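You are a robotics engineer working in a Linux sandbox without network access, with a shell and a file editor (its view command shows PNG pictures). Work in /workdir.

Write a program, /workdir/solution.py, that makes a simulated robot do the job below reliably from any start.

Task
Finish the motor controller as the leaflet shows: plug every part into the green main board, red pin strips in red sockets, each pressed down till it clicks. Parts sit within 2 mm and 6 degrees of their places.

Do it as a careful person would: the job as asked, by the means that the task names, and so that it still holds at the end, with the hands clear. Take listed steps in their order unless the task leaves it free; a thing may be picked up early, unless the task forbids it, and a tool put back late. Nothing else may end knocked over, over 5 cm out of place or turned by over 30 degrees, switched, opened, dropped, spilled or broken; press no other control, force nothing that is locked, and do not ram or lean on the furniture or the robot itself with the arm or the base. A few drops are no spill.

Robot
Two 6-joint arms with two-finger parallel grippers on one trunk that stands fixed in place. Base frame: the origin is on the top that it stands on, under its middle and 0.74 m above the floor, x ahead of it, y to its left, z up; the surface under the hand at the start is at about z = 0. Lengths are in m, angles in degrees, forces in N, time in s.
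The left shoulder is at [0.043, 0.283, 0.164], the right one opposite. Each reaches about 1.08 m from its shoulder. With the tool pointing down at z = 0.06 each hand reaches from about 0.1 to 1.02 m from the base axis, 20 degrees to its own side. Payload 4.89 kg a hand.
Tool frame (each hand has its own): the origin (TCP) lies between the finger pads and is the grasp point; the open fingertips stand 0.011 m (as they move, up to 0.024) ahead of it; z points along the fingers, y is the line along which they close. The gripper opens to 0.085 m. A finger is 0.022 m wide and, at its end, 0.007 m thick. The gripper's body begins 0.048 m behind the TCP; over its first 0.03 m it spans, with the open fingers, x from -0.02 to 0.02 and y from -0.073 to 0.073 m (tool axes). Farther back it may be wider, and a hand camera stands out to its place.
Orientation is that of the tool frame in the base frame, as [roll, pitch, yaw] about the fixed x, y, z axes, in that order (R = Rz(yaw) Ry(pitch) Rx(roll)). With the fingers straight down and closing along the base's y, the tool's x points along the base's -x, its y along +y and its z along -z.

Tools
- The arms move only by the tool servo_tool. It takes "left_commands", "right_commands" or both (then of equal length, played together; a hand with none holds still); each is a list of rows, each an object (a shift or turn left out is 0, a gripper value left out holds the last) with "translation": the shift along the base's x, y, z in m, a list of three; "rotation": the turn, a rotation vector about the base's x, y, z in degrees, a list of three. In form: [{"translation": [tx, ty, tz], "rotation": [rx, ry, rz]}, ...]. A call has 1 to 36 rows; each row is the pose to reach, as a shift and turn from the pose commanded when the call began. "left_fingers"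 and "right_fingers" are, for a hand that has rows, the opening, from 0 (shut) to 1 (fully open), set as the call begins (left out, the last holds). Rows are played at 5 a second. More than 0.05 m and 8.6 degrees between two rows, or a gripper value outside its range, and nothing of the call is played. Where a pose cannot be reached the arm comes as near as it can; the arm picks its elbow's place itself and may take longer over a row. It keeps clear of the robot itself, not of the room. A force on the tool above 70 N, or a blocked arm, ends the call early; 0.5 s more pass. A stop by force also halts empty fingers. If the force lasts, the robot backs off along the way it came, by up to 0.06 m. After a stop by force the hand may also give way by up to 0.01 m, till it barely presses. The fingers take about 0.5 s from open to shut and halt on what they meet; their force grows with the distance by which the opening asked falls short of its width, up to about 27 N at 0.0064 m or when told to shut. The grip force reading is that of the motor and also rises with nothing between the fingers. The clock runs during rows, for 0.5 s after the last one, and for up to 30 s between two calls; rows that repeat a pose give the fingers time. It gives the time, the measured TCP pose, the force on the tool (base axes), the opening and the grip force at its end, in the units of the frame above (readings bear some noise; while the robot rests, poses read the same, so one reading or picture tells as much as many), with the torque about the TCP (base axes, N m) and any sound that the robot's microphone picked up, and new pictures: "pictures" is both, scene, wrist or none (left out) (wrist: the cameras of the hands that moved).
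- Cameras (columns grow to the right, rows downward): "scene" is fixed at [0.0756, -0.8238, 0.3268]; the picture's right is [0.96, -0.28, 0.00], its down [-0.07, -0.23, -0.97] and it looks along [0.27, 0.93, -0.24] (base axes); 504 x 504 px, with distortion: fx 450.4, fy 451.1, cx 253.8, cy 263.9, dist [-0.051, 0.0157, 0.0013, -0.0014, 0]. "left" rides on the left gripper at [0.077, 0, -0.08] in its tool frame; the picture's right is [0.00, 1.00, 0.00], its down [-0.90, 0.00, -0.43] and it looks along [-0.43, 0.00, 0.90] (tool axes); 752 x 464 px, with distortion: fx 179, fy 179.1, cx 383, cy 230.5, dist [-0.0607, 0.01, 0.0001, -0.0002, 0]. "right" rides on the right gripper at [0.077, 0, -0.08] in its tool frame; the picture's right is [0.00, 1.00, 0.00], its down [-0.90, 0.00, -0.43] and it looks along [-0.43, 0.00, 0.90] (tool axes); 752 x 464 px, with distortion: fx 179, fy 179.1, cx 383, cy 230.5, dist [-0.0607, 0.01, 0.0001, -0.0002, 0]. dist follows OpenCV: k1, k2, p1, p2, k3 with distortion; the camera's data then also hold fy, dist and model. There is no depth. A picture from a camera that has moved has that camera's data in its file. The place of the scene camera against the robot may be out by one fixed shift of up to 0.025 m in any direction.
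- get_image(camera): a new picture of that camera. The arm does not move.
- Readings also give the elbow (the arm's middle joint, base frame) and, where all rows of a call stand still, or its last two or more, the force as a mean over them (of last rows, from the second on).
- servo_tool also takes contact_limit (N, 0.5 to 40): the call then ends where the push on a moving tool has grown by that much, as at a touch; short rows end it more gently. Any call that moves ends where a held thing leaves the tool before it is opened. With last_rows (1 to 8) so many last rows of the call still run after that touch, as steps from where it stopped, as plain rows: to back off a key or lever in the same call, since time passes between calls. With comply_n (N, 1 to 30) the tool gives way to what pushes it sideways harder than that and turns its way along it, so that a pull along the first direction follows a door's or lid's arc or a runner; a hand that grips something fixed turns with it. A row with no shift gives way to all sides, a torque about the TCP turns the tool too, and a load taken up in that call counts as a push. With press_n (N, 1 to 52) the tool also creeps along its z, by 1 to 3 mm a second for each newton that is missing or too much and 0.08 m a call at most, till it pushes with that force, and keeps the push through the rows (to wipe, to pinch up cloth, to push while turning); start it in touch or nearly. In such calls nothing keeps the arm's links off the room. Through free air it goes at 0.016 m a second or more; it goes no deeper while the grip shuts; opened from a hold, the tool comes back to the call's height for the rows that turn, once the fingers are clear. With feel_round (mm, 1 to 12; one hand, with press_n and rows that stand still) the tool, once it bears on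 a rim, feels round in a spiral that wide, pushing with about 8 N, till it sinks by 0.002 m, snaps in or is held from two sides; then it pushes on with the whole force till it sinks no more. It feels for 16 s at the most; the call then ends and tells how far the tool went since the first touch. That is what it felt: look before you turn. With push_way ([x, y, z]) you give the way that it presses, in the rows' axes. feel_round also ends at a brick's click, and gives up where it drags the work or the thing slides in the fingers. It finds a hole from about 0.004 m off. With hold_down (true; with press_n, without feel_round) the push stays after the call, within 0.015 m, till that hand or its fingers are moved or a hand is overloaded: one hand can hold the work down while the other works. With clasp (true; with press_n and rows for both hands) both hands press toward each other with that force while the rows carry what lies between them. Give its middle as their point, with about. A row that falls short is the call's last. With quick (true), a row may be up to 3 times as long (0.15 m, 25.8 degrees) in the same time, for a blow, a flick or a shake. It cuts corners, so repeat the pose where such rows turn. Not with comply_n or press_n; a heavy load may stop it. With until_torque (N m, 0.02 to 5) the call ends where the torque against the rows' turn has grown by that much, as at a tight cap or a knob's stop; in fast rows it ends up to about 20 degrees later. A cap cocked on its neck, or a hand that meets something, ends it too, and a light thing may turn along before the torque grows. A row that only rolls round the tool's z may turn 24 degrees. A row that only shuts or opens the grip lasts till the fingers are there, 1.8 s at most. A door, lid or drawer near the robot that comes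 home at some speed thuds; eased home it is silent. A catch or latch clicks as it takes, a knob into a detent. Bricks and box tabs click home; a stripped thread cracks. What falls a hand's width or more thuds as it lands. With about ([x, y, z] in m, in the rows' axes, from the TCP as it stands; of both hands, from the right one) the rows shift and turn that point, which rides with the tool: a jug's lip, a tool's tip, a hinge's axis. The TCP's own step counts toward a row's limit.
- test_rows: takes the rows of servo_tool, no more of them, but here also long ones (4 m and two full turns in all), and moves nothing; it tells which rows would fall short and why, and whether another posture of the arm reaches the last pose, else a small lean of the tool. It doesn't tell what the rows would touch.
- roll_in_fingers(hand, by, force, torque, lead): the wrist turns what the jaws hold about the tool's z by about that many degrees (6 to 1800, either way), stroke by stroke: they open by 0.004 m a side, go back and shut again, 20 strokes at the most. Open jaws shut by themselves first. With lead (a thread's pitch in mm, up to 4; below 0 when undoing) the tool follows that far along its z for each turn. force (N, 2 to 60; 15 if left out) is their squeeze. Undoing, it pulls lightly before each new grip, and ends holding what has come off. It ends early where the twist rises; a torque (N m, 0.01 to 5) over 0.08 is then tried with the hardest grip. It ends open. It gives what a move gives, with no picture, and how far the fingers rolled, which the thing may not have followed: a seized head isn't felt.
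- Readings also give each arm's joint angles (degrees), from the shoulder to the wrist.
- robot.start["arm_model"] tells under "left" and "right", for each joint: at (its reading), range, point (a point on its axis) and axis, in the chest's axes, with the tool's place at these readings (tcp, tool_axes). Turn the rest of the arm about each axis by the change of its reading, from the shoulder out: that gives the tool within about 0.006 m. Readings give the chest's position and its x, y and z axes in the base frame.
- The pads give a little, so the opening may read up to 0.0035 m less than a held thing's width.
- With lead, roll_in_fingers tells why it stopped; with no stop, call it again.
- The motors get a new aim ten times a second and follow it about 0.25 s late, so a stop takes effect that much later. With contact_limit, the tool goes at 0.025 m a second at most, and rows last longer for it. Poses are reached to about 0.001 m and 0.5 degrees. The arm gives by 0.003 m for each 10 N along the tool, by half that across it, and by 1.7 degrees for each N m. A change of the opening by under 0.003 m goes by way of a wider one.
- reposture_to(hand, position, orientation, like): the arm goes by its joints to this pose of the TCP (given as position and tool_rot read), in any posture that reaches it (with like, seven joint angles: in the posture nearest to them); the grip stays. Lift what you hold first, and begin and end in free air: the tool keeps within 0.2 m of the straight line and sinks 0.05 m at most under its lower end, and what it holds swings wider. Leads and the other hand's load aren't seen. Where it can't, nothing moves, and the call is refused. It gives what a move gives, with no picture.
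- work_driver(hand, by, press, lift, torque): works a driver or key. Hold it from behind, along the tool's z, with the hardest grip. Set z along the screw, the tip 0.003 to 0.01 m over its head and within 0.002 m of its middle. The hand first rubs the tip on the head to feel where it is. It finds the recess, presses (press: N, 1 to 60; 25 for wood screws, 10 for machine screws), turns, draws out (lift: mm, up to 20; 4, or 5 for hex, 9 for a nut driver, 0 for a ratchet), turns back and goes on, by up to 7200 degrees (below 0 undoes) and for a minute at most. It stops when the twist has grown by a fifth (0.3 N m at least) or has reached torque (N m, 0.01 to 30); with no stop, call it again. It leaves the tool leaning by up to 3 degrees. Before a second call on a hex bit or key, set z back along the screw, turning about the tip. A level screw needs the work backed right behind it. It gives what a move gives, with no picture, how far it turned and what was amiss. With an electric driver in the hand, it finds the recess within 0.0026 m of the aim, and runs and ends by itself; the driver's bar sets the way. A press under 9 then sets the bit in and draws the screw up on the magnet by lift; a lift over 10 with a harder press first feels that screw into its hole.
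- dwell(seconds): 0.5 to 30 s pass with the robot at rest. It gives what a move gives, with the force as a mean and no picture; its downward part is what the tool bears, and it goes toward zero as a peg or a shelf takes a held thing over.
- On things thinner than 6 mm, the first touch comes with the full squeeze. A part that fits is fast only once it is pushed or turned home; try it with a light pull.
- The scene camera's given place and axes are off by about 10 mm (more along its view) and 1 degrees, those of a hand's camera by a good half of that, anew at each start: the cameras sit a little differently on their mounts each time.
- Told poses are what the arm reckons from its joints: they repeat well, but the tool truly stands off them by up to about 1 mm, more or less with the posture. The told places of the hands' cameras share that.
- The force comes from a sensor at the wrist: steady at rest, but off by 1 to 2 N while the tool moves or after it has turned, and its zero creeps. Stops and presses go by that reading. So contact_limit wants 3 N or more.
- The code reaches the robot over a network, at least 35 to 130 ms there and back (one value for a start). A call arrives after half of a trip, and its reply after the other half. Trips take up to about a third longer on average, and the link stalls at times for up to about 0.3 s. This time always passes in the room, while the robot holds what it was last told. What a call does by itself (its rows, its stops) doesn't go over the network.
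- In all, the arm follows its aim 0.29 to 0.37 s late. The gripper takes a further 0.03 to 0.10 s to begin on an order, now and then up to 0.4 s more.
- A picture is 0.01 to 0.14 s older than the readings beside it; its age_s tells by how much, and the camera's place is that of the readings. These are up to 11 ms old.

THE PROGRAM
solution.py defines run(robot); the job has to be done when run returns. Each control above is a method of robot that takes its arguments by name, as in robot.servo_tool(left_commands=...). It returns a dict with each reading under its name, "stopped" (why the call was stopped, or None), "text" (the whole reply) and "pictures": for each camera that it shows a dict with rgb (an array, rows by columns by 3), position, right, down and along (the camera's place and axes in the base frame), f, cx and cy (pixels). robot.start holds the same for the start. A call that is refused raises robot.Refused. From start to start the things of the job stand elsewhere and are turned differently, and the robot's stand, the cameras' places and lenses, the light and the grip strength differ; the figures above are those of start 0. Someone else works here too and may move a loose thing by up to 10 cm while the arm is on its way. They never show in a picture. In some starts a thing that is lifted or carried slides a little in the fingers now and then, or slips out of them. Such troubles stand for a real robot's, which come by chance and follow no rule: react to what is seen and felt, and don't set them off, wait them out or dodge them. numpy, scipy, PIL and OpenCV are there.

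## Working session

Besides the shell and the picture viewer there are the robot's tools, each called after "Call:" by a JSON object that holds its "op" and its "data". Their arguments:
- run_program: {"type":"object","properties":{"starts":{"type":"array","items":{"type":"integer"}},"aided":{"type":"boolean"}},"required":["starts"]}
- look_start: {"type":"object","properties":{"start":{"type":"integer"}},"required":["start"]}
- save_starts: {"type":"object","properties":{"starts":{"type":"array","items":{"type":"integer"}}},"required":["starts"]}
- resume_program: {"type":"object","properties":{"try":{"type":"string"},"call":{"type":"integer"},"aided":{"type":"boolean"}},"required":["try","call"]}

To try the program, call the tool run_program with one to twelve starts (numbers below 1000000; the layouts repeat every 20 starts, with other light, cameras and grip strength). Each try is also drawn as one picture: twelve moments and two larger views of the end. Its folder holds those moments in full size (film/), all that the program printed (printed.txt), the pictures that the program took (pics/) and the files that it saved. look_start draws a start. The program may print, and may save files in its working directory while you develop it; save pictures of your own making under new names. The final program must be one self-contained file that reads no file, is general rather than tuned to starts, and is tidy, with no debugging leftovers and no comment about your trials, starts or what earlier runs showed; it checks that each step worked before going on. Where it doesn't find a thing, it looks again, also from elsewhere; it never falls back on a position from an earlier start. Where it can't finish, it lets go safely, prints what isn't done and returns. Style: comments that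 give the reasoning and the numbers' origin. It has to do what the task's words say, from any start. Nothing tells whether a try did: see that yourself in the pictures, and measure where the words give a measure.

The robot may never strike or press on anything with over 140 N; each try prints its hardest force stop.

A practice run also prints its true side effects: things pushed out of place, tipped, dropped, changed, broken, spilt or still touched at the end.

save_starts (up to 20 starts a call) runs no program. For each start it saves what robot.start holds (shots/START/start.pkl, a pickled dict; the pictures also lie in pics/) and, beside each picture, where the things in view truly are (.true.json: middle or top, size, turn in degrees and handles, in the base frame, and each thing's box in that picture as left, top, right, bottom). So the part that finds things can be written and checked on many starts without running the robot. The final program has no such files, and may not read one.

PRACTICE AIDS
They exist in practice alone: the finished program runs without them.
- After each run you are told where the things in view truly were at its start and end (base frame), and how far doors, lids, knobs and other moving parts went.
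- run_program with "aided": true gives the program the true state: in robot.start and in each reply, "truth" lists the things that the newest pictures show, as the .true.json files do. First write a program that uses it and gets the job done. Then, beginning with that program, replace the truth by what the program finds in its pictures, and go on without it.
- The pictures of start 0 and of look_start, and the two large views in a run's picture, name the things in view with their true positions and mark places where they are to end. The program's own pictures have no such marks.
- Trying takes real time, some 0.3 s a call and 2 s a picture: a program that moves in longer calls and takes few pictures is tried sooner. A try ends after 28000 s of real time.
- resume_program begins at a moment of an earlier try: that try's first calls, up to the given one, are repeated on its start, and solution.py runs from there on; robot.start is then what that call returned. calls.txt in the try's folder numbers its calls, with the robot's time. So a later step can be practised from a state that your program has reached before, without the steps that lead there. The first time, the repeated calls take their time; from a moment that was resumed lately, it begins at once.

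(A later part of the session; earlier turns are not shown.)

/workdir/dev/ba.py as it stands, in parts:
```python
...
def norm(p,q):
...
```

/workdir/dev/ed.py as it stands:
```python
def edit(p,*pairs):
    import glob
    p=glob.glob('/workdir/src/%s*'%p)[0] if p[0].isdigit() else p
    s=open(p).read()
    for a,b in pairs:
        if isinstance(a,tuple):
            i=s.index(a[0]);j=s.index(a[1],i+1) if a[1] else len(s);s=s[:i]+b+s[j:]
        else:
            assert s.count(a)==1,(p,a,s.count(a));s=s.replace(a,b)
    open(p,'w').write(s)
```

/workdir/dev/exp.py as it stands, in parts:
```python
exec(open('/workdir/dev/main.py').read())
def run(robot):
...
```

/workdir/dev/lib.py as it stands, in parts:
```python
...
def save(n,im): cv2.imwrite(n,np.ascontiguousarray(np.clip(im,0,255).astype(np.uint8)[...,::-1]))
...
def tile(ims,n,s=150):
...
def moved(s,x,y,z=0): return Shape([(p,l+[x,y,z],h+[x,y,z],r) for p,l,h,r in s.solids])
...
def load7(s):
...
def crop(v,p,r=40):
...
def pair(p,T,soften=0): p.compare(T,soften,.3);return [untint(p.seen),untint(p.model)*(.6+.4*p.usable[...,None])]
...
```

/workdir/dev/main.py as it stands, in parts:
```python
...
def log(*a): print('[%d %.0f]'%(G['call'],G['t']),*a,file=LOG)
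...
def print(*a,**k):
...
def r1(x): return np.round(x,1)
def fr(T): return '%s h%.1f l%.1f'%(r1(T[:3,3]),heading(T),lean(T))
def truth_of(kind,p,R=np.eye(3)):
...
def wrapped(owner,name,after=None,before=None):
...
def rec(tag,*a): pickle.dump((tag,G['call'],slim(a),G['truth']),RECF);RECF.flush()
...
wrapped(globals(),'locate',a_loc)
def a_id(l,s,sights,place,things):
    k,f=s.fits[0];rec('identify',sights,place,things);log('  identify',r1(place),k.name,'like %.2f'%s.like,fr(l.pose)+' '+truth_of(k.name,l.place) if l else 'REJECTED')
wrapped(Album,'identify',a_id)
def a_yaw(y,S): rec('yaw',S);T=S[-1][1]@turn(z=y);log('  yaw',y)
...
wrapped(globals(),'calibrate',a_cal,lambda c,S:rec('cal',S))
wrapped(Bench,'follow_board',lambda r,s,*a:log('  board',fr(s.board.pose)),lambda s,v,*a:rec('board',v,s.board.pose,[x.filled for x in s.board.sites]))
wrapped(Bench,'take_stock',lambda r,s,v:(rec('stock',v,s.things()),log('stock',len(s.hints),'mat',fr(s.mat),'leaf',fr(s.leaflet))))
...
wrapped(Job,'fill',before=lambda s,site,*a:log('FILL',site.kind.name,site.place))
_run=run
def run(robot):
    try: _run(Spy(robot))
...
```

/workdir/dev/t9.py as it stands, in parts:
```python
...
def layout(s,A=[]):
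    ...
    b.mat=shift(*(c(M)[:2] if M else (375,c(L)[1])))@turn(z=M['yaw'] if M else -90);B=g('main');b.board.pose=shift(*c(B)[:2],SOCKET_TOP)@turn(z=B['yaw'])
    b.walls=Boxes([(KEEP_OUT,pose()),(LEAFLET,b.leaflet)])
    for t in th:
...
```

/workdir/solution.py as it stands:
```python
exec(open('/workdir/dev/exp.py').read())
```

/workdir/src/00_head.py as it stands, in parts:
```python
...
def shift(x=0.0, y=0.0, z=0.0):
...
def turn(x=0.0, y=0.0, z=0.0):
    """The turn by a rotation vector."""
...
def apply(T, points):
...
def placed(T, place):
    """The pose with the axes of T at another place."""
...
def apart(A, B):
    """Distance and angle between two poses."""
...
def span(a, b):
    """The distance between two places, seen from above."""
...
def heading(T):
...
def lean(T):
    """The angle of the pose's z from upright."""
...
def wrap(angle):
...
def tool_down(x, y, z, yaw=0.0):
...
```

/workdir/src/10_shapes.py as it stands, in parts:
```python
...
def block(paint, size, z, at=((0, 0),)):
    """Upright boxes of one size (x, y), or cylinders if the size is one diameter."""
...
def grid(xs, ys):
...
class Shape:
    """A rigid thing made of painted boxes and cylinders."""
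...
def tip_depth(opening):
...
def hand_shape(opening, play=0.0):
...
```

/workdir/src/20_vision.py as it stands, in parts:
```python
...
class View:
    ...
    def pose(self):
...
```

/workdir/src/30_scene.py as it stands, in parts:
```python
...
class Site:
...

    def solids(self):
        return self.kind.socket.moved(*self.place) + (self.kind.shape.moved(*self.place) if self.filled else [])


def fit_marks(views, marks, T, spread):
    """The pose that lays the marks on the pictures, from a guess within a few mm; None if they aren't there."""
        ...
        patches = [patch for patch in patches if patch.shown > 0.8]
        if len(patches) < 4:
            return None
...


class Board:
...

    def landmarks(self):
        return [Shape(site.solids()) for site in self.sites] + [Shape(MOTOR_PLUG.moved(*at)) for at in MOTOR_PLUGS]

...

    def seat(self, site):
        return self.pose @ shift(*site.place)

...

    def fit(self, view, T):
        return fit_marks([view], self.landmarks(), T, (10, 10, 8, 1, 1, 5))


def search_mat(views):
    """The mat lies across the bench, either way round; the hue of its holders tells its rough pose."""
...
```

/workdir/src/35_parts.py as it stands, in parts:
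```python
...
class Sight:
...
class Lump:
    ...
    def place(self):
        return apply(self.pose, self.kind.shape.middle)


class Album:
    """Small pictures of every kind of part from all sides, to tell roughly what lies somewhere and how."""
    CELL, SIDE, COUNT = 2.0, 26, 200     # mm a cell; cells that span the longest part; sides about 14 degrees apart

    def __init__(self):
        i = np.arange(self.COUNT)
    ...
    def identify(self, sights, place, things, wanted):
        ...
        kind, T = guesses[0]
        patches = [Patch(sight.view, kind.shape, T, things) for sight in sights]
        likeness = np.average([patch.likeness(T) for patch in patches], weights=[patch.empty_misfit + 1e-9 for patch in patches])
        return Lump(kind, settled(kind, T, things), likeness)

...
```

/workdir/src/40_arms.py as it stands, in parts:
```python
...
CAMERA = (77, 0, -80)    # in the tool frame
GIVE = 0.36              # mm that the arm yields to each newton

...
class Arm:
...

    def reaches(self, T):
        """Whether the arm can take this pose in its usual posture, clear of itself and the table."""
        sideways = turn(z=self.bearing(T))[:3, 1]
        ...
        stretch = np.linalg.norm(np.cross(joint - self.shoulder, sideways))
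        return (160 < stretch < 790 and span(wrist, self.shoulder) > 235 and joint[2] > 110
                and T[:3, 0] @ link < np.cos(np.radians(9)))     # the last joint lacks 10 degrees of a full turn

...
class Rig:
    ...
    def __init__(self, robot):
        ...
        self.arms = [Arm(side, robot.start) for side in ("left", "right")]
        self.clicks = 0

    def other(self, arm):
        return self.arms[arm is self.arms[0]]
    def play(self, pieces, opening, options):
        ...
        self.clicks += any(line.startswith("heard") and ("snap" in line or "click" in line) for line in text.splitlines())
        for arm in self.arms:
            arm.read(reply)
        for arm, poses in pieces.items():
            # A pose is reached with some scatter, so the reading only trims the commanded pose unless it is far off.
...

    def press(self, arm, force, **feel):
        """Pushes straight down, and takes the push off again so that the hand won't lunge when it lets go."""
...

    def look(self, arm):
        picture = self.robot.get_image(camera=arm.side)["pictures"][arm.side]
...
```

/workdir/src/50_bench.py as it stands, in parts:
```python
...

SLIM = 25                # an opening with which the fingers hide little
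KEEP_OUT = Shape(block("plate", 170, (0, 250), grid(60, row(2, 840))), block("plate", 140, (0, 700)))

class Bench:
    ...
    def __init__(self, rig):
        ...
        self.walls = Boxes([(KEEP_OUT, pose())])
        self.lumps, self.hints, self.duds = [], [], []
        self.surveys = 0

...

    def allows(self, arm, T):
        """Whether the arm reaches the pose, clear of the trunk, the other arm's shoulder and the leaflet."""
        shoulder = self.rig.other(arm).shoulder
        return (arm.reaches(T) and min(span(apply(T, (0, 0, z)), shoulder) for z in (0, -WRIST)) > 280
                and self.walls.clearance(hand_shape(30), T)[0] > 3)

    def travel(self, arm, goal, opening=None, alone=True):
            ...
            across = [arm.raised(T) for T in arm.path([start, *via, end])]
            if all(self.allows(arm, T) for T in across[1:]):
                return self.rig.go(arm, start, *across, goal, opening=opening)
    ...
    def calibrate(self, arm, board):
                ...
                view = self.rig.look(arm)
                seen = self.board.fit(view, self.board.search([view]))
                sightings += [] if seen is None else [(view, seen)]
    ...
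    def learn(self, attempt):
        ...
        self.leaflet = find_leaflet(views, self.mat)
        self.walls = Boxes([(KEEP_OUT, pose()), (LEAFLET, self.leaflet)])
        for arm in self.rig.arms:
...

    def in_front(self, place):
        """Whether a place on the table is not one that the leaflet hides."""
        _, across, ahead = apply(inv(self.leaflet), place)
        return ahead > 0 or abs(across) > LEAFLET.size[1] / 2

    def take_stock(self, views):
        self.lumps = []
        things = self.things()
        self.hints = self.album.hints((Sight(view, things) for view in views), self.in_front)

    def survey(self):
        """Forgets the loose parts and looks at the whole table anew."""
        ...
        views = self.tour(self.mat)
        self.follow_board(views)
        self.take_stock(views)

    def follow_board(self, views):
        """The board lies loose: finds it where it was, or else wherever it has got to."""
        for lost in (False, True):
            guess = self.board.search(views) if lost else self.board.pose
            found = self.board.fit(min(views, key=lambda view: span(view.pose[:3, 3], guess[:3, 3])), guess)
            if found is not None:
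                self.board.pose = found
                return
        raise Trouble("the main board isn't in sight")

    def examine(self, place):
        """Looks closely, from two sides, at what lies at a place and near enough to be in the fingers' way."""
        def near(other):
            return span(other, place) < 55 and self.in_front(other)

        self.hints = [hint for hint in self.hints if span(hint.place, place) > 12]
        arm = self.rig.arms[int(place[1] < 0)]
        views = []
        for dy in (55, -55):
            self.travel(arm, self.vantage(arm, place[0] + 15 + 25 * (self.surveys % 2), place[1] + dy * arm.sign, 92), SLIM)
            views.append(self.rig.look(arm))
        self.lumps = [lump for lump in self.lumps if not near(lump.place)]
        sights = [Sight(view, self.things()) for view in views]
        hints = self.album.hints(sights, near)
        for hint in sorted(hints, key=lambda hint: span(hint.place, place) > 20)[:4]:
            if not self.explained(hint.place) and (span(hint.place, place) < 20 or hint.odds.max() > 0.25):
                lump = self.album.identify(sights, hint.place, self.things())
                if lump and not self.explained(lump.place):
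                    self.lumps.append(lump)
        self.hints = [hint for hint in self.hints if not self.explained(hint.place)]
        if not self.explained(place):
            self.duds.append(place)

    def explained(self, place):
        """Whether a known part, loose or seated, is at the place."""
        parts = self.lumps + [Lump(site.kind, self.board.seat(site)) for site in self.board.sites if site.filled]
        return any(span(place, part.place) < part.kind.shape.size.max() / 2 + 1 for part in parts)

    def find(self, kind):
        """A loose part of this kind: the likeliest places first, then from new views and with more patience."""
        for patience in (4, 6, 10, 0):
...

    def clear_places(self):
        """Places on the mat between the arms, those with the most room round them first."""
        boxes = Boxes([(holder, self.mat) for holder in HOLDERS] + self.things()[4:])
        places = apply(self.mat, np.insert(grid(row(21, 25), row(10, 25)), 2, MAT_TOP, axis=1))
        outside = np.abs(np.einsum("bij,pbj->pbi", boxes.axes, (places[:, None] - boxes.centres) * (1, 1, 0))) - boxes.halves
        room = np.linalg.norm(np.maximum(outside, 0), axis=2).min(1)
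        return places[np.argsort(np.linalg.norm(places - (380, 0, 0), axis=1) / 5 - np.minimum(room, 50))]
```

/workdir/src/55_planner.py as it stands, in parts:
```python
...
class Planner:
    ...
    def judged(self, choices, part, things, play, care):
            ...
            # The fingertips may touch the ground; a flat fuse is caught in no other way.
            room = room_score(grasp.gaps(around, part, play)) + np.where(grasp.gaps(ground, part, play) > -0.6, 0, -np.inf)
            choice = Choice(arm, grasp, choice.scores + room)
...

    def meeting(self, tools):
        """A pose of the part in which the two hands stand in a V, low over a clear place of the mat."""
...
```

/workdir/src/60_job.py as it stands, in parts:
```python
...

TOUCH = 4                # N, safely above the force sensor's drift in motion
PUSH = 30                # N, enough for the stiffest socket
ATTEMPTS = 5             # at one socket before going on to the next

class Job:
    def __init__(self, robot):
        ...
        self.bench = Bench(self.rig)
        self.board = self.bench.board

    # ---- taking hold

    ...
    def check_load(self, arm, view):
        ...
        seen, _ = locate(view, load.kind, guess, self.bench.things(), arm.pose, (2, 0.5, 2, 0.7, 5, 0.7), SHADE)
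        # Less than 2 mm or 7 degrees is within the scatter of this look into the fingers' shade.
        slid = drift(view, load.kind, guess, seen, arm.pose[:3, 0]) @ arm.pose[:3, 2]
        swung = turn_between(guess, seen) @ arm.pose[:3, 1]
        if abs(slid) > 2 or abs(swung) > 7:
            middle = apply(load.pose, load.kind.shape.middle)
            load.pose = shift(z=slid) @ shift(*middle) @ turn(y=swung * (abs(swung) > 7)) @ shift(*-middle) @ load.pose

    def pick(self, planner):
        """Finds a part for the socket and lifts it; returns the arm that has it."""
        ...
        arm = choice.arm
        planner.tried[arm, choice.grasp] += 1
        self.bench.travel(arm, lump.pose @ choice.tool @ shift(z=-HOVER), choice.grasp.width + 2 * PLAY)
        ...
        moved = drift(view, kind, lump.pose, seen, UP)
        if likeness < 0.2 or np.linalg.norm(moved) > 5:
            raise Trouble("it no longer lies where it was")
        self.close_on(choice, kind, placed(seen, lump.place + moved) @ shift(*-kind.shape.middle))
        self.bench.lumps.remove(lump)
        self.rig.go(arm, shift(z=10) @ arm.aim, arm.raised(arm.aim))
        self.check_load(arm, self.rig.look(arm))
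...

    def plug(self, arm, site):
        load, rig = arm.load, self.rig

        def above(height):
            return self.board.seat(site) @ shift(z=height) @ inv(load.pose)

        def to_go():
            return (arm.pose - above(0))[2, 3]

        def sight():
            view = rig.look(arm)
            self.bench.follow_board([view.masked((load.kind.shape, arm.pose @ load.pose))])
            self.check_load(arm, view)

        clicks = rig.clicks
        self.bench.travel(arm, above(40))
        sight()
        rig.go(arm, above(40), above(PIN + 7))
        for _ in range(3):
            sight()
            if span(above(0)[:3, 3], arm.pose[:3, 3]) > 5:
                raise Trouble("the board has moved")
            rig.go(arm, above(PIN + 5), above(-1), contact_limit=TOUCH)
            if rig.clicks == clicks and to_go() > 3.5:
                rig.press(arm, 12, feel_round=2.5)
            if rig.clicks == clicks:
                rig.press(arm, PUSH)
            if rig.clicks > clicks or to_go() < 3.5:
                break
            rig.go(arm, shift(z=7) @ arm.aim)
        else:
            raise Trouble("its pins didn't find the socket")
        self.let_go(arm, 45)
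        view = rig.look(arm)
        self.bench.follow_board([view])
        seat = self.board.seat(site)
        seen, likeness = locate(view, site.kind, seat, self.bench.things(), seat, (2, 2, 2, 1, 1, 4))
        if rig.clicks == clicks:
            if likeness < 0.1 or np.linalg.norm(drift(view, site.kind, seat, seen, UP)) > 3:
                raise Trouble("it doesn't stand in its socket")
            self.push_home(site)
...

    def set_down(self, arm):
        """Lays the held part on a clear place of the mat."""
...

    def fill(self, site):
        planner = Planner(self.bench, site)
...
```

View /workdir/o.png

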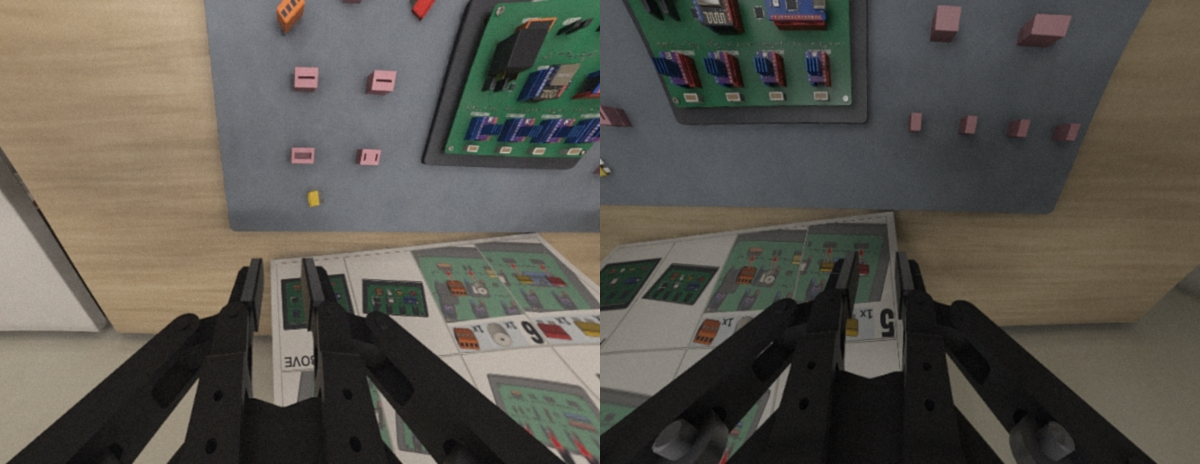

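```bash
cd /workdir; cat > /tmp/e.py <<'E'
exec(open('dev/ed.py').read())
edit('30',("def fit_marks(views, marks, T, spread):","def fit_marks(views, marks, T, spread, least=4):"),
("len(patches) < 4","len(patches) < least"),
("""    def fit(self, view, T):
        return fit_marks([view], self.landmarks(), T, (10, 10, 8, 1, 1, 5))
""","""    def fit(self, view, T):
        \"\"\"Its pose near T, given that it lies level on the mat.\"\"\"
        level = shift(*T[:2, 3], SOCKET_TOP) @ turn(z=heading(T))
        return fit_marks([view], self.landmarks(), level, (10, 10, 0.5, 0.1, 0.1, 5), 3)
"""))
edit('40',("    def reaches(self, T):\n","    def reaches(self, T, spare):\n"),
("clear of itself and the table.","clear of itself and the table, with so many mm to spare."),
("(160 < stretch < 790 and span(wrist, self.shoulder) > 235 and joint[2] > 110","(160 + spare < stretch < 795 - spare and span(wrist, self.shoulder) > 232 + spare and joint[2] > 105 + spare"),
("np.cos(np.radians(9)))","np.cos(np.radians(7 + spare / 2)))"),
(("    def press(","    def look("),'''    def creep(self, arm, goal):
        """Goes straight on till it touches; a stop takes 0.3 s, so rows of 0.8 mm keep the push within some 8 N."""
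        steps = np.linspace(arm.aim[:3, 3], goal[:3, 3], min(int(apart(arm.aim, goal)[0] / 0.8) + 2, ROW_COUNT))
        self.play({arm: [placed(goal, place) for place in (*steps[1:], steps[-1])]}, None, dict(contact_limit=TOUCH))

    def press(self, arm, force, **feel):
        """Pushes straight down, and takes the push off again so that the hand won't lunge when it lets go."""
        before = arm.force[2]
        stopped = self.play({arm: [arm.aim] * 5}, None, dict(press_n=force, push_way=[0, 0, -1], **feel))
        if not stopped:
            arm.aim = shift(z=-GIVE * max(0, arm.force[2] - before)) @ arm.pose
            self.go(arm, arm.pose)

'''),
("GIVE = 0.36 ","TOUCH = 4                # N, safely above the force sensor's drift in motion\nGIVE = 0.36 "))
edit('50',("KEEP_OUT = Shape(","BEHIND_LEAFLET = Shape(block(\"paper\", (310, 440), (-200, 0), (155, 0)))\nSURE = 0.4               # a likeness that prints, shadows and glare don't reach\nKEEP_OUT = Shape("),
("        self.lumps, self.hints, self.duds = [], [], []\n","        self.lumps, self.maybes, self.hints, self.duds = [], [], [], []\n"),
("def allows(self, arm, T):","def allows(self, arm, T, spare=8):"),
("(arm.reaches(T) and","(arm.reaches(T, spare) and"),("> 280\n","> 275 + spare\n"),("[0] > 3)","[0] > 1 + spare / 4)"),
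("if all(self.allows(arm, T) for T in across[1:]):","if all(self.allows(arm, T, 0) for T in across[1:-1]):"),
("seen = self.board.fit(view, self.board.search([view]))","seen = fit_marks([view], self.board.landmarks(), self.board.search([view]), (10, 10, 8, 1, 1, 5))"),
("(KEEP_OUT, pose()), (LEAFLET, self.leaflet)","(KEEP_OUT, pose()), (BEHIND_LEAFLET, self.leaflet)"),
(("    def in_front(","    def survey("),'''    def in_front(self, place):
        """Whether a place on the table is in front of the leaflet or beside its foot."""
        _, across, ahead = apply(inv(self.leaflet), place)
        return ahead > (-45 if abs(across) > LEAFLET.size[1] / 2 else 0)

    def take_stock(self, views):
        self.lumps, self.maybes = [], []
        things = self.things()
        self.hints = self.album.hints((Sight(view, things) for view in views), self.in_front)

'''),
("        self.follow_board(views)\n        self.take_stock","        if not self.follow_board(views):\n            self.look_at_board()\n        self.take_stock"),
(("    def follow_board(","    def clear_places("),'''    def follow_board(self, views):
        """The board lies loose: finds it where it was, or else wherever it has got to. Returns whether it did."""
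        for lost in (False, True):
            guess = self.board.search(views) if lost else self.board.pose
            for view in sorted(views, key=lambda view: span(view.pose[:3, 3], guess[:3, 3]))[:2]:
                found = self.board.fit(view, guess)
                if found is not None:
                    self.board.pose = found
                    return True
        return False

    def look_at_board(self, arm=None):
        """A clear view of the whole board."""
        x, y, _ = self.board.pose[:3, 3]
        arm = arm or self.rig.arms[int(y < 0)]
        for dy, z in ((0, 110), (60, 140), (-60, 200)):
            self.travel(arm, self.vantage(arm, x + 60, y + dy * arm.sign, z))
            view = self.rig.look(arm)
            if self.follow_board([view]):
                return view
        raise Trouble("the main board isn't in sight")

    def examine(self, place, wanted):
        """Looks closely at what lies at a place, or near enough to be in the fingers' way. Glare spoils one view of three at most."""
        def near(other):
            return span(other, place) < 55 and self.in_front(other)

        self.hints = [hint for hint in self.hints if span(hint.place, place) > 12]
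        self.duds.append(place)
        arm = self.rig.arms[int(place[1] < 0)]
        views = []
        for dy in (70, 0, -70):
            self.travel(arm, self.vantage(arm, place[0] + 15 + 25 * (self.surveys % 2), place[1] + dy * arm.sign, 92), SLIM)
            views.append(self.rig.look(arm))
        self.lumps = [lump for lump in self.lumps if not near(lump.place)]
        sights = [Sight(view, self.things()) for view in views]
        hints = self.album.hints(sights, near)
        aims = sorted((hint for hint in hints if span(hint.place, place) < 25), key=lambda hint: -hint.promise(wanted))[:2]
        for hint in aims + [hint for hint in hints if hint not in aims and hint.odds.max() > 0.25][:3]:
            if not self.explained(hint.place):
                lump = self.album.identify(sights, hint.place, self.things(), wanted)
                if not self.explained(lump.place) and not self.is_seated(lump):
                    (self.lumps if lump.likeness > SURE else self.maybes).append(lump)
        self.hints = [hint for hint in self.hints if not self.explained(hint.place)]
        self.duds = [dud for dud in self.duds if not self.explained(dud)]

    def explained(self, place):
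        """Whether a known loose part is at the place."""
        return any(span(place, lump.place) < lump.kind.shape.size.max() / 2 + 1 for lump in self.lumps)

    def is_seated(self, lump):
        """Whether what was taken for a loose part is one that is plugged in already."""
        return any((np.abs(apply(inv(self.board.seat(site)), lump.place) - site.kind.shape.middle) < site.kind.shape.size / 2 - 2).all()
                   for site in self.board.sites if site.filled)

    def find(self, kind, last_seen=None):
        """A loose part of this kind: the likeliest places first, then from new views, with more patience and less doubt."""
        def promise(hint):
            nearness = 1 if last_seen is None else 1 + 4 * np.exp(-span(hint.place, last_seen) / 80)
            return hint.promise(kind) * nearness * 0.1 ** sum(span(hint.place, dud) < 12 for dud in self.duds)

        for patience, enough in ((4, 0.3), (6, 0.2), (9, 0.1)):
            for _ in range(patience):
                if self.hints and all(lump.kind is not kind for lump in self.lumps):
                    self.examine(max(self.hints, key=promise).place, kind)
            found = [lump for lump in self.lumps + self.maybes if lump.kind is kind and lump.likeness > enough]
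            if found:
                return max(found, key=lambda lump: lump.likeness)
            self.survey()
        raise Trouble("it is nowhere to be seen")

    def room_at(self, places, but=None):
        """How far each place is, seen from above, from holders, board and loose parts."""
        boxes = Boxes([(holder, self.mat) for holder in HOLDERS] + self.things(but)[4:])
        outside = np.abs(np.einsum("bij,pbj->pbi", boxes.axes, (places[:, None] - boxes.centres) * (1, 1, 0))) - boxes.halves
        above = boxes.centres[:, 2] + boxes.halves[:, 2] > places[:, 2:] + 2
        return np.where(above, np.linalg.norm(np.maximum(outside, 0), axis=2), np.inf).min(1)

'''),
(("        boxes = Boxes([(holder, self.mat) for holder in HOLDERS] + self.things()[4:])",None),'''        places = apply(self.mat, np.insert(grid(row(21, 25), row(10, 25)), 2, MAT_TOP, axis=1))
        return places[np.argsort(np.linalg.norm(places - HANDY, axis=1) / 5 - np.minimum(self.room_at(places), 50))]


'''),
("SLIM = 25 ","HANDY = (380, 0, 0)      # a place that both arms reach with ease\nSLIM = 25 "))
edit('35',(("        patches = [Patch(sight.view, kind.shape, T, things) for","        return Lump(kind, settled"),"        likeness = np.median([Patch(sight.view, kind.shape, T, things).likeness(T) for sight in sights])\n"))
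edit('55',("    def meeting(",'''    def shove(self, lump):
        """For a part that can't be gripped: arm, start and end of a push with shut fingers toward more room."""
        bench, shape, hand = self.bench, lump.kind.shape, hand_shape(0)
        around, part = Boxes(bench.things(lump)[1:]), Boxes([(shape, lump.pose)])
        foot = np.r_[lump.place[:2], shape.foot(lump.pose)]
        stands = np.array(list(itertools.product(range(-42, -8, 3), row(9, 3), (1, 3.5, 6, 9.5))))      # behind, aside, up
        options = []
        for number in range(24):
            frame = shift(*foot) @ turn(z=heading(bench.board.pose if foot[2] > 12 else bench.mat) + 15 * number)
            slides = np.outer(np.arange(0, 42, 3), frame[:3, 0])
            gaps = around.clearance(shape, shift(z=2) @ lump.pose, slides @ lump.pose[:3, :3])
            slides = slides[:max(2, np.cumprod(gaps > min(gaps[0], 0) - 1).sum())]
            gains = np.minimum(bench.room_at(foot + slides, lump), 30) - np.linalg.norm(foot + slides - HANDY, axis=1) / 4
            slide = slides[1 + gains[1:].argmax()]
            for arm, yaw in itertools.product(bench.rig.arms, range(0, 360, 90)):
                tool = frame @ tool_down(0, 0, tip_depth(0), yaw)
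                if not bench.allows(arm, tool):
                    continue
                ahead = frame[:3, 0] @ tool[:3, :3]
                offsets = stands @ (inv(tool) @ frame)[:3, :3].T
                before = part.clearance(hand, tool, offsets)
                meets = part.clearance(hand, tool, offsets + 7 * ahead) < -1.5
                room = np.min([around.clearance(hand, tool, offsets + step * ahead)
                               for step in np.linspace(0, np.linalg.norm(slide) + 3, 4)] + [before - 1], axis=0)
                scores = np.where(meets, room_score(room), -np.inf) - np.abs(stands[:, 1:]).sum(1) / 10
                start = tool @ shift(*offsets[scores.argmax()])
                if np.isfinite(scores.max()) and bench.allows(arm, start):
                    score = scores.max() + gains[1:].max() / 8 - self.tried[number] - apart(tool, DOWN)[1] / 500
                    options.append((score, number, arm, start, shift(*slide + 3 * frame[:3, 0]) @ start))
        if not options:
            raise Trouble("there is no room to grip it or to push it free")
        _, number, *push = max(options, key=lambda option: option[0])
        self.tried[number] += 1
        return push

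    def meeting('''),
("> -0.6, 0, -np.inf)","> -1, 0, -np.inf)"))
edit('60',(("TOUCH = 4","PUSH = 30"),""),("ATTEMPTS = 5 ","ATTEMPTS = 8 "),
("        self.board = self.bench.board\n","        self.board = self.bench.board\n        self.upset = False       # whether something went wrong since the table was last looked over\n"),
("Less than 2 mm or 7 degrees","Less than 4 mm or 20 degrees"),("abs(slid) > 2 or abs(swung) > 7","abs(slid) > 4 or abs(swung) > 20"),("(abs(swung) > 7)","(abs(swung) > 20)"),
(("    def pick(","        planner.tried[arm, choice.grasp]"),'''    def shove(self, arm, start, end):
        self.bench.travel(arm, shift(z=HOVER) @ start, 0)
        if not self.rig.go(arm, start, contact_limit=TOUCH):
            self.rig.creep(arm, end)

    def pick(self, planner, lump):
        """Lifts a loose part; returns the arm that has it."""
        kind, choice = lump.kind, planner.for_lump(lump)
        if not choice:
            self.shove(*planner.shove(lump))
            raise Trouble("there was no room to grip it, so it was pushed aside")
        arm = choice.arm
'''),
("likeness < 0.2 or np.linalg.norm(moved) > 5","likeness < lump.likeness - 0.7 or np.linalg.norm(moved) > 5"),
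("        self.bench.lumps.remove(lump)\n","        self.bench.forget(lump)\n"),
(("    def plug(","    def set_down("),'''    def plug(self, arm, site):
        """Sets the pins in the socket, presses and lets go; returns whether it clicked."""
        load, rig = arm.load, self.rig

        def above(height):
            return self.board.seat(site) @ shift(z=height) @ inv(load.pose)

        def to_go():
            return (arm.pose - above(0))[2, 3]

        def hover(height):
            if span(above(height)[:3, 3], arm.aim[:3, 3]) > 5:
                self.bench.travel(arm, above(height))
            else:
                rig.go(arm, above(height))

        def sight(height):
            hover(height)
            view = rig.look(arm)
            self.check_load(arm, view)
            if not self.bench.follow_board([view.masked((load.kind.shape, arm.pose @ load.pose))]):
                self.bench.look_at_board(arm)        # a leaning hand may hide most of the board

        clicks = rig.clicks
        sight(40)
        for reach in (2.5, 3.5, 4.5):
            sight(PIN + 8)
            hover(PIN + 4)
            rig.creep(arm, above(-1))
            touch = to_go()
            if rig.clicks == clicks and touch > 3.5:     # the pins stand on the socket, beside their holes
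                rig.press(arm, 12, feel_round=reach)
            if rig.clicks > clicks or to_go() < max(3.5, touch - 2.5):
                break
        else:
            raise Trouble("its pins didn't find the socket")
        if rig.clicks == clicks:
            rig.press(arm, PUSH)
        self.let_go(arm, 45)
        return rig.clicks > clicks

    def stands_in(self, site, view):
        """Whether the view shows the part in its socket."""
        seat = self.board.seat(site)
        around = [*self.bench.things()[:2], (self.board.shape(without=site), self.board.pose)]
        seen, likeness = locate(view, site.kind, seat, around, seat, (2, 2, 2, 1, 1, 4))
        return likeness > 0.1 and np.linalg.norm(drift(view, site.kind, seat, seen, UP)) < 3.5

    def push_home(self, site):
        """Presses a part that stands in its socket down with shut fingers, which also levels it, and feels its height."""
        shape, rig = site.kind.shape, self.rig
        top = shape.high[(np.abs(shape.low + shape.high)[:, :2] < 10).all(1), 2].max()
        tools = [(arm, self.board.seat(site) @ tool_down(0, 0, top + tip_depth(0), yaw)) for arm in rig.arms
                 for yaw in range(0, 360, 90)]
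        arm, tool = min(tools, key=lambda pair: (not self.bench.allows(*pair), sum(apart(pair[0].aim, pair[1]))))
        self.bench.travel(arm, shift(z=PIN + 2) @ tool, 0)
        rig.creep(arm, shift(z=-3) @ tool)
        if (arm.pose - tool)[2, 3] < -2.2:
            raise Trouble("it isn't in its socket")
        rig.press(arm, PUSH)
        if abs((arm.pose - tool)[2, 3]) > 1.6:
            raise Trouble("it doesn't go down into its socket")
        rig.go(arm, shift(z=40) @ tool, opening=SLIM)
        return arm

'''),
(("    def fill(","def run(robot)"),'''    def bring(self, planner, lump):
        """Takes a loose part to the socket, through as many hands and looks as it needs; returns whether it clicked."""
        arm = self.pick(planner, lump)
        for _ in range(5):
            choice = planner.for_load(arm)
            if choice.taker:
                arm = self.hand_over(planner, choice)
            elif lump.kind.hides_yaw and not arm.load.inspected:
                self.inspect(arm)
            else:
                return self.plug(arm, planner.site)
        raise Trouble("no grip on it suits the socket")

    def fill(self, site):
        planner = Planner(self.bench, site)
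        self.rig.last_held = None
        for _ in range(ATTEMPTS):
            try:
                if self.upset:
                    self.recover()
                    self.bench.survey()
                    self.upset = False
                lump = self.bench.find(site.kind, self.rig.last_held)
                clicked = not lump.enters(self.board.seat(site)) and self.bring(planner, lump)
                if not clicked and not self.stands_in(site, self.bench.look_at_board()):
                    raise Trouble("it doesn't stand in its socket")
                self.push_home(site)
                site.filled = True
                return self.bench.forget(lump)
            except Trouble as trouble:
                print(f"{site.kind.name}: {trouble}")
                self.upset = True

    def run(self):
        self.bench.learn(0)
        for site in self.board.sites:
            self.fill(site)
        self.recover()


'''))
edit('60',("        rig.go(arm, shift(z=40) @ tool, opening=SLIM)\n        return arm\n","        rig.go(arm, shift(z=HOVER) @ tool)\n"))
edit('50',("    def explained(",'''    def forget(self, lump):
        self.lumps, self.maybes = ([other for other in lumps if other is not lump] for lumps in (self.lumps, self.maybes))

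    def explained('''))
edit('40',("        self.clicks = 0\n","        self.clicks = 0\n        self.last_held = None    # where a hand last had a part\n"),
("""        for arm in self.arms:
            if arm.load and arm.opening < 1.5:
""","""        for arm in filter(lambda arm: arm.load, self.arms):
            self.last_held = arm.pose[:3, 3]
            if arm.opening < 1.5:
"""))
edit('30',("""    def solids(self):
        return self.kind.socket.moved(*self.place) + (self.kind.shape.moved(*self.place) if self.filled else [])""","""    def solids(self, filled):
        return self.kind.socket.moved(*self.place) + (self.kind.shape.moved(*self.place) if filled else [])"""),
(("    def landmarks(","    def seat("),'''    def landmarks(self, without=None):
        return ([Shape(site.solids(site.filled and site is not without)) for site in self.sites]
                + [Shape(MOTOR_PLUG.moved(*at)) for at in MOTOR_PLUGS])

    def shape(self, without=None):
        return Shape(BOARD_PLATES.solids, *(mark.solids for mark in self.landmarks(without)))

'''))
edit('35',('''        return apply(self.pose, self.kind.shape.middle)
''','''        return apply(self.pose, self.kind.shape.middle)

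    def enters(self, seat):
        """Whether its pins are in that socket already; if it has clicked in, a pull would lift the board."""
        T = inv(seat) @ self.pose
        return span(T[:3, 3], (0, 0)) < 2.2 and abs(T[2, 3]) < 4 and lean(T) < 15 and (
            abs(heading(T)) < 20 or PAINT["rose"] not in self.kind.shape.paint)
'''))
edit('dev/main.py',(("def a_id(","wrapped(Album"),"""def a_id(l,s,sights,place,things,k):
    rec('identify',sights,place,things,k);log('  identify',r1(place),l.kind.name[:6],'like %.2f'%l.likeness,fr(l.pose)+' '+truth_of(l.kind.name,l.place) if l.likeness>.1 else '')
"""),("log('  board',fr(s.board.pose))","log('  board',r and fr(s.board.pose))"),
("_run=run\n","wrapped(Planner,'shove',lambda r,*a:log('  SHOVE',r[0].side,fr(r[1]),fr(r[2])))\nwrapped(Job,'push_home',lambda r,j,s:log('  home',r1(min((a.aim[2,3] for a in j.rig.arms))-30)))\n_run=run\n"))
E
python3 /tmp/e.py; sed -i 's/(LEAFLET,b.leaflet)/(BEHIND_LEAFLET,b.leaflet)/; s/c=p.for_lump(l);txt=.NONE./c=p.for_lump(l);txt="" if c else "NONE %s %s"%(l.place,[x[:3,3].round() for x in p.shove(l)[1:]])/' dev/t9.py; (python3 dev/t9.py 0 1 2 3 4 5 6 7 8 9 > /tmp/a.txt 2>&1 &  python3 dev/t9.py 10 11 12 13 14 15 16 17 18 19 > /tmp/b.txt 2>&1; wait); cat /tmp/a.txt /tmp/b.txt
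```

```text
0: ste Lx9/15(-1.6) rel Lx23/0>Ry16/0(-1.6) red Rx19/4>Ly4/15(-5.3) yel Rx19/11>Ly4/15(-5.8) t4
1: ste Lx9/15(-1.7) Traceback (most recent call last):
  File "/workdir/dev/t9.py", line 26, in <module>
    l=[l for l in b.lumps if l.kind is site.kind][0];p=Planner(b,site);c=p.for_lump(l);txt="" if c else "NONE %s %s"%(l.place,[x[:3,3].round() for x in p.shove(l)[1:]])
                                                                                                                                                        ~~~~~~~^^^
  File "/workdir/src/55_planner.py", line 117, in shove
    raise Trouble("there is no room to grip it or to push it free")
Trouble: there is no room to grip it or to push it free
10: red Rx19/34>Lx19/30(-7.8) yel Rx19/4(-1.4) t9
11: ste Ly9/0(-1.7) ste Lx9/15(-1.6) red Rx19/41(-5.2) yel Rx19/4>Ly4/15(-5.3) t2
12: red Rx19/41(-4.9) yel Rx19/4>Ly4/15(-5.3) t2
13: ste Lx9/0(-1.6) red Rx19/34>Lx19/30(-7.8) yel Rx19/41(-4.9) t8
14: red Lx19/4>Ry4/15(-5.3) yel Rx19/4>Ly4/15(-5.3) t3
15: red Rx19/41(-5.0) yel Rx19/41(-4.8) t3
16: red Lx19/4>Ry4/30(-5.3) yel Rx19/41(-4.7) t3
17: red Rx19/4>Ly4/15(-5.5) yel Rx19/4>Ly4/15(-5.3) t2
18: rel Rx23/15>Lx23/15(-2.2) red Rx19/4>Ly4/30(-5.4) yel Rx19/11>Ly4/30(-5.7) t3
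19: red Lx19/41(-5.2) yel Rx19/4>Ly4/15(-5.3) t2
```

```bash
cd /workdir; cat > dev/t15.py <<'E'
__name__='x';exec(open('/workdir/dev/t9.py').read())
b=layout(1);l=[l for l in b.lumps if 'radio' in l.kind.name][0];print(l.place,b.leaflet[:3,3],b.mat[:3,3],apply(inv(b.leaflet),l.place))
o=load7(1);print([t for t in o['things'] if 'radio' in t['name']])
V=sorted(o['S'],key=lambda v:v.distance(l.place))[:3];save('o.png',tile([crop(v,l.place,45) for v in V],3,300))
E
python3 dev/t15.py; python3 dev/t9.py 2 3 4 5 6 7 8 9
```

```text
[504.   209.    11.23] [513. 124.   0.] [322. 124.   0.] [ 5.22 85.   13.41]
[{'name': 'black radio module', 'centre': [0.504, 0.209, 0.01], 'size': [0.025, 0.024, 0.013], 'yaw': -180.0, 'tilt': 149, 'foot_top_z': [-0.002, 0.022]}]
2: pro Ly18/20(-2.2) red Lx19/41(-5.7) yel Rx19/4(-1.5) t11
3: red Rx19/4>Ly4/15(-5.4) yel Rx19/4>Ly4/15(-5.3) t2
4: red Rx19/4>Ly4/15(-5.3) yel Rx19/41(-4.7) t2
5: ste Ly9/0(-1.7) rel Lx23/30>Rx23/30(-3.2) red Rx19/4>Ly4/15(-5.3) t3
6: ste Lx16/19>Rx9/0(-3.6) rad Ly24/0(-1.7) red Lx19/4>Ry4/15(-5.3) yel Rx19/4>Ly4/15(-5.3) t2
7: red Rx19/41(-4.9) yel Lx19/41(-4.8) t2
8: pro Lx45/3>Ry18/0(-4.6) rad Lx25/26(-2.4) red Rx19/41(-4.7) yel Rx19/4>Ly4/15(-5.3) t3
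9: ste Lx16/16>Rx9/0(-3.6) pro Ly18/0(-2.1) rad Ry24/0>Lx25/90>Ry24/0(-5.8) red Rx19/41(-5.0) yel Rx19/41(-4.7) t11
```

View /workdir/o.png

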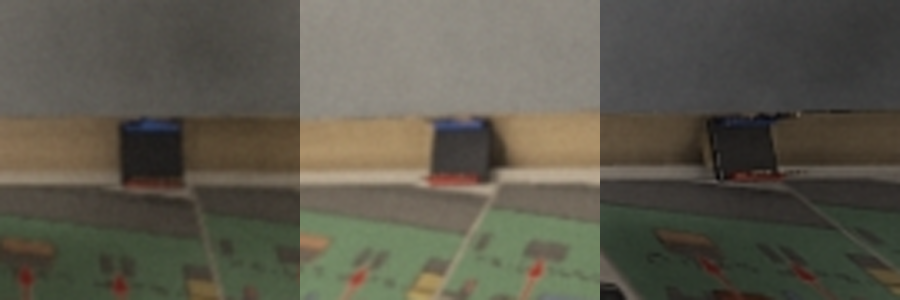

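```bash
cd /workdir; echo "exec(open('/workdir/dev/main.py').read())" > solution.py; cat >> dev/main.py <<'E'
def a_end(r,job):
    arm=job.rig.arms[0]
    for a in job.rig.arms:
        job.rig.look(a)
        if sum('main' in t['name'] for t in G['truth']): break
    B=[t for t in G['truth'] if 'main' in t['name']]
    if not B: return
    B=shift(*np.array(B[0]['centre'][:2])*1e3,SOCKET_TOP)@turn(z=B[0]['yaw']);bad=[]
    for s in job.board.sites:
        p=apply(B@shift(*s.place),s.kind.shape.middle);t=min((t for t in G['truth'] if s.kind.name in t['name']),key=lambda t:np.linalg.norm(np.array(t['centre'])*1e3-p),default=None)
        if t is None: bad.append(s.kind.name+' unseen');continue
        d=np.array(t['centre'])*1e3-p;y=wrap(t['yaw']-heading(B));y=wrap(2*y)/2 if s.kind.reversible else y
        if np.linalg.norm(d)>1.7 or abs(y)>3 or t['tilt']>2: bad.append('%s %s y%d t%d'%(s.kind.name,r1(d),y,t['tilt']))
    log('VERDICT',bad or 'ok')
wrapped(Job,'run',a_end)
E
cat > dev/sum.sh <<'E'
#!/bin/bash
for r in /workdir/runs/$1*; do echo "$(basename $r): $(grep -h 'VERDICT\|END cpu\|Error' $r/log.txt | tr '\n' ' ' | sed 's/  */ /g')"; done
E
chmod +x dev/sum.sh
```

```text
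(no output)
```

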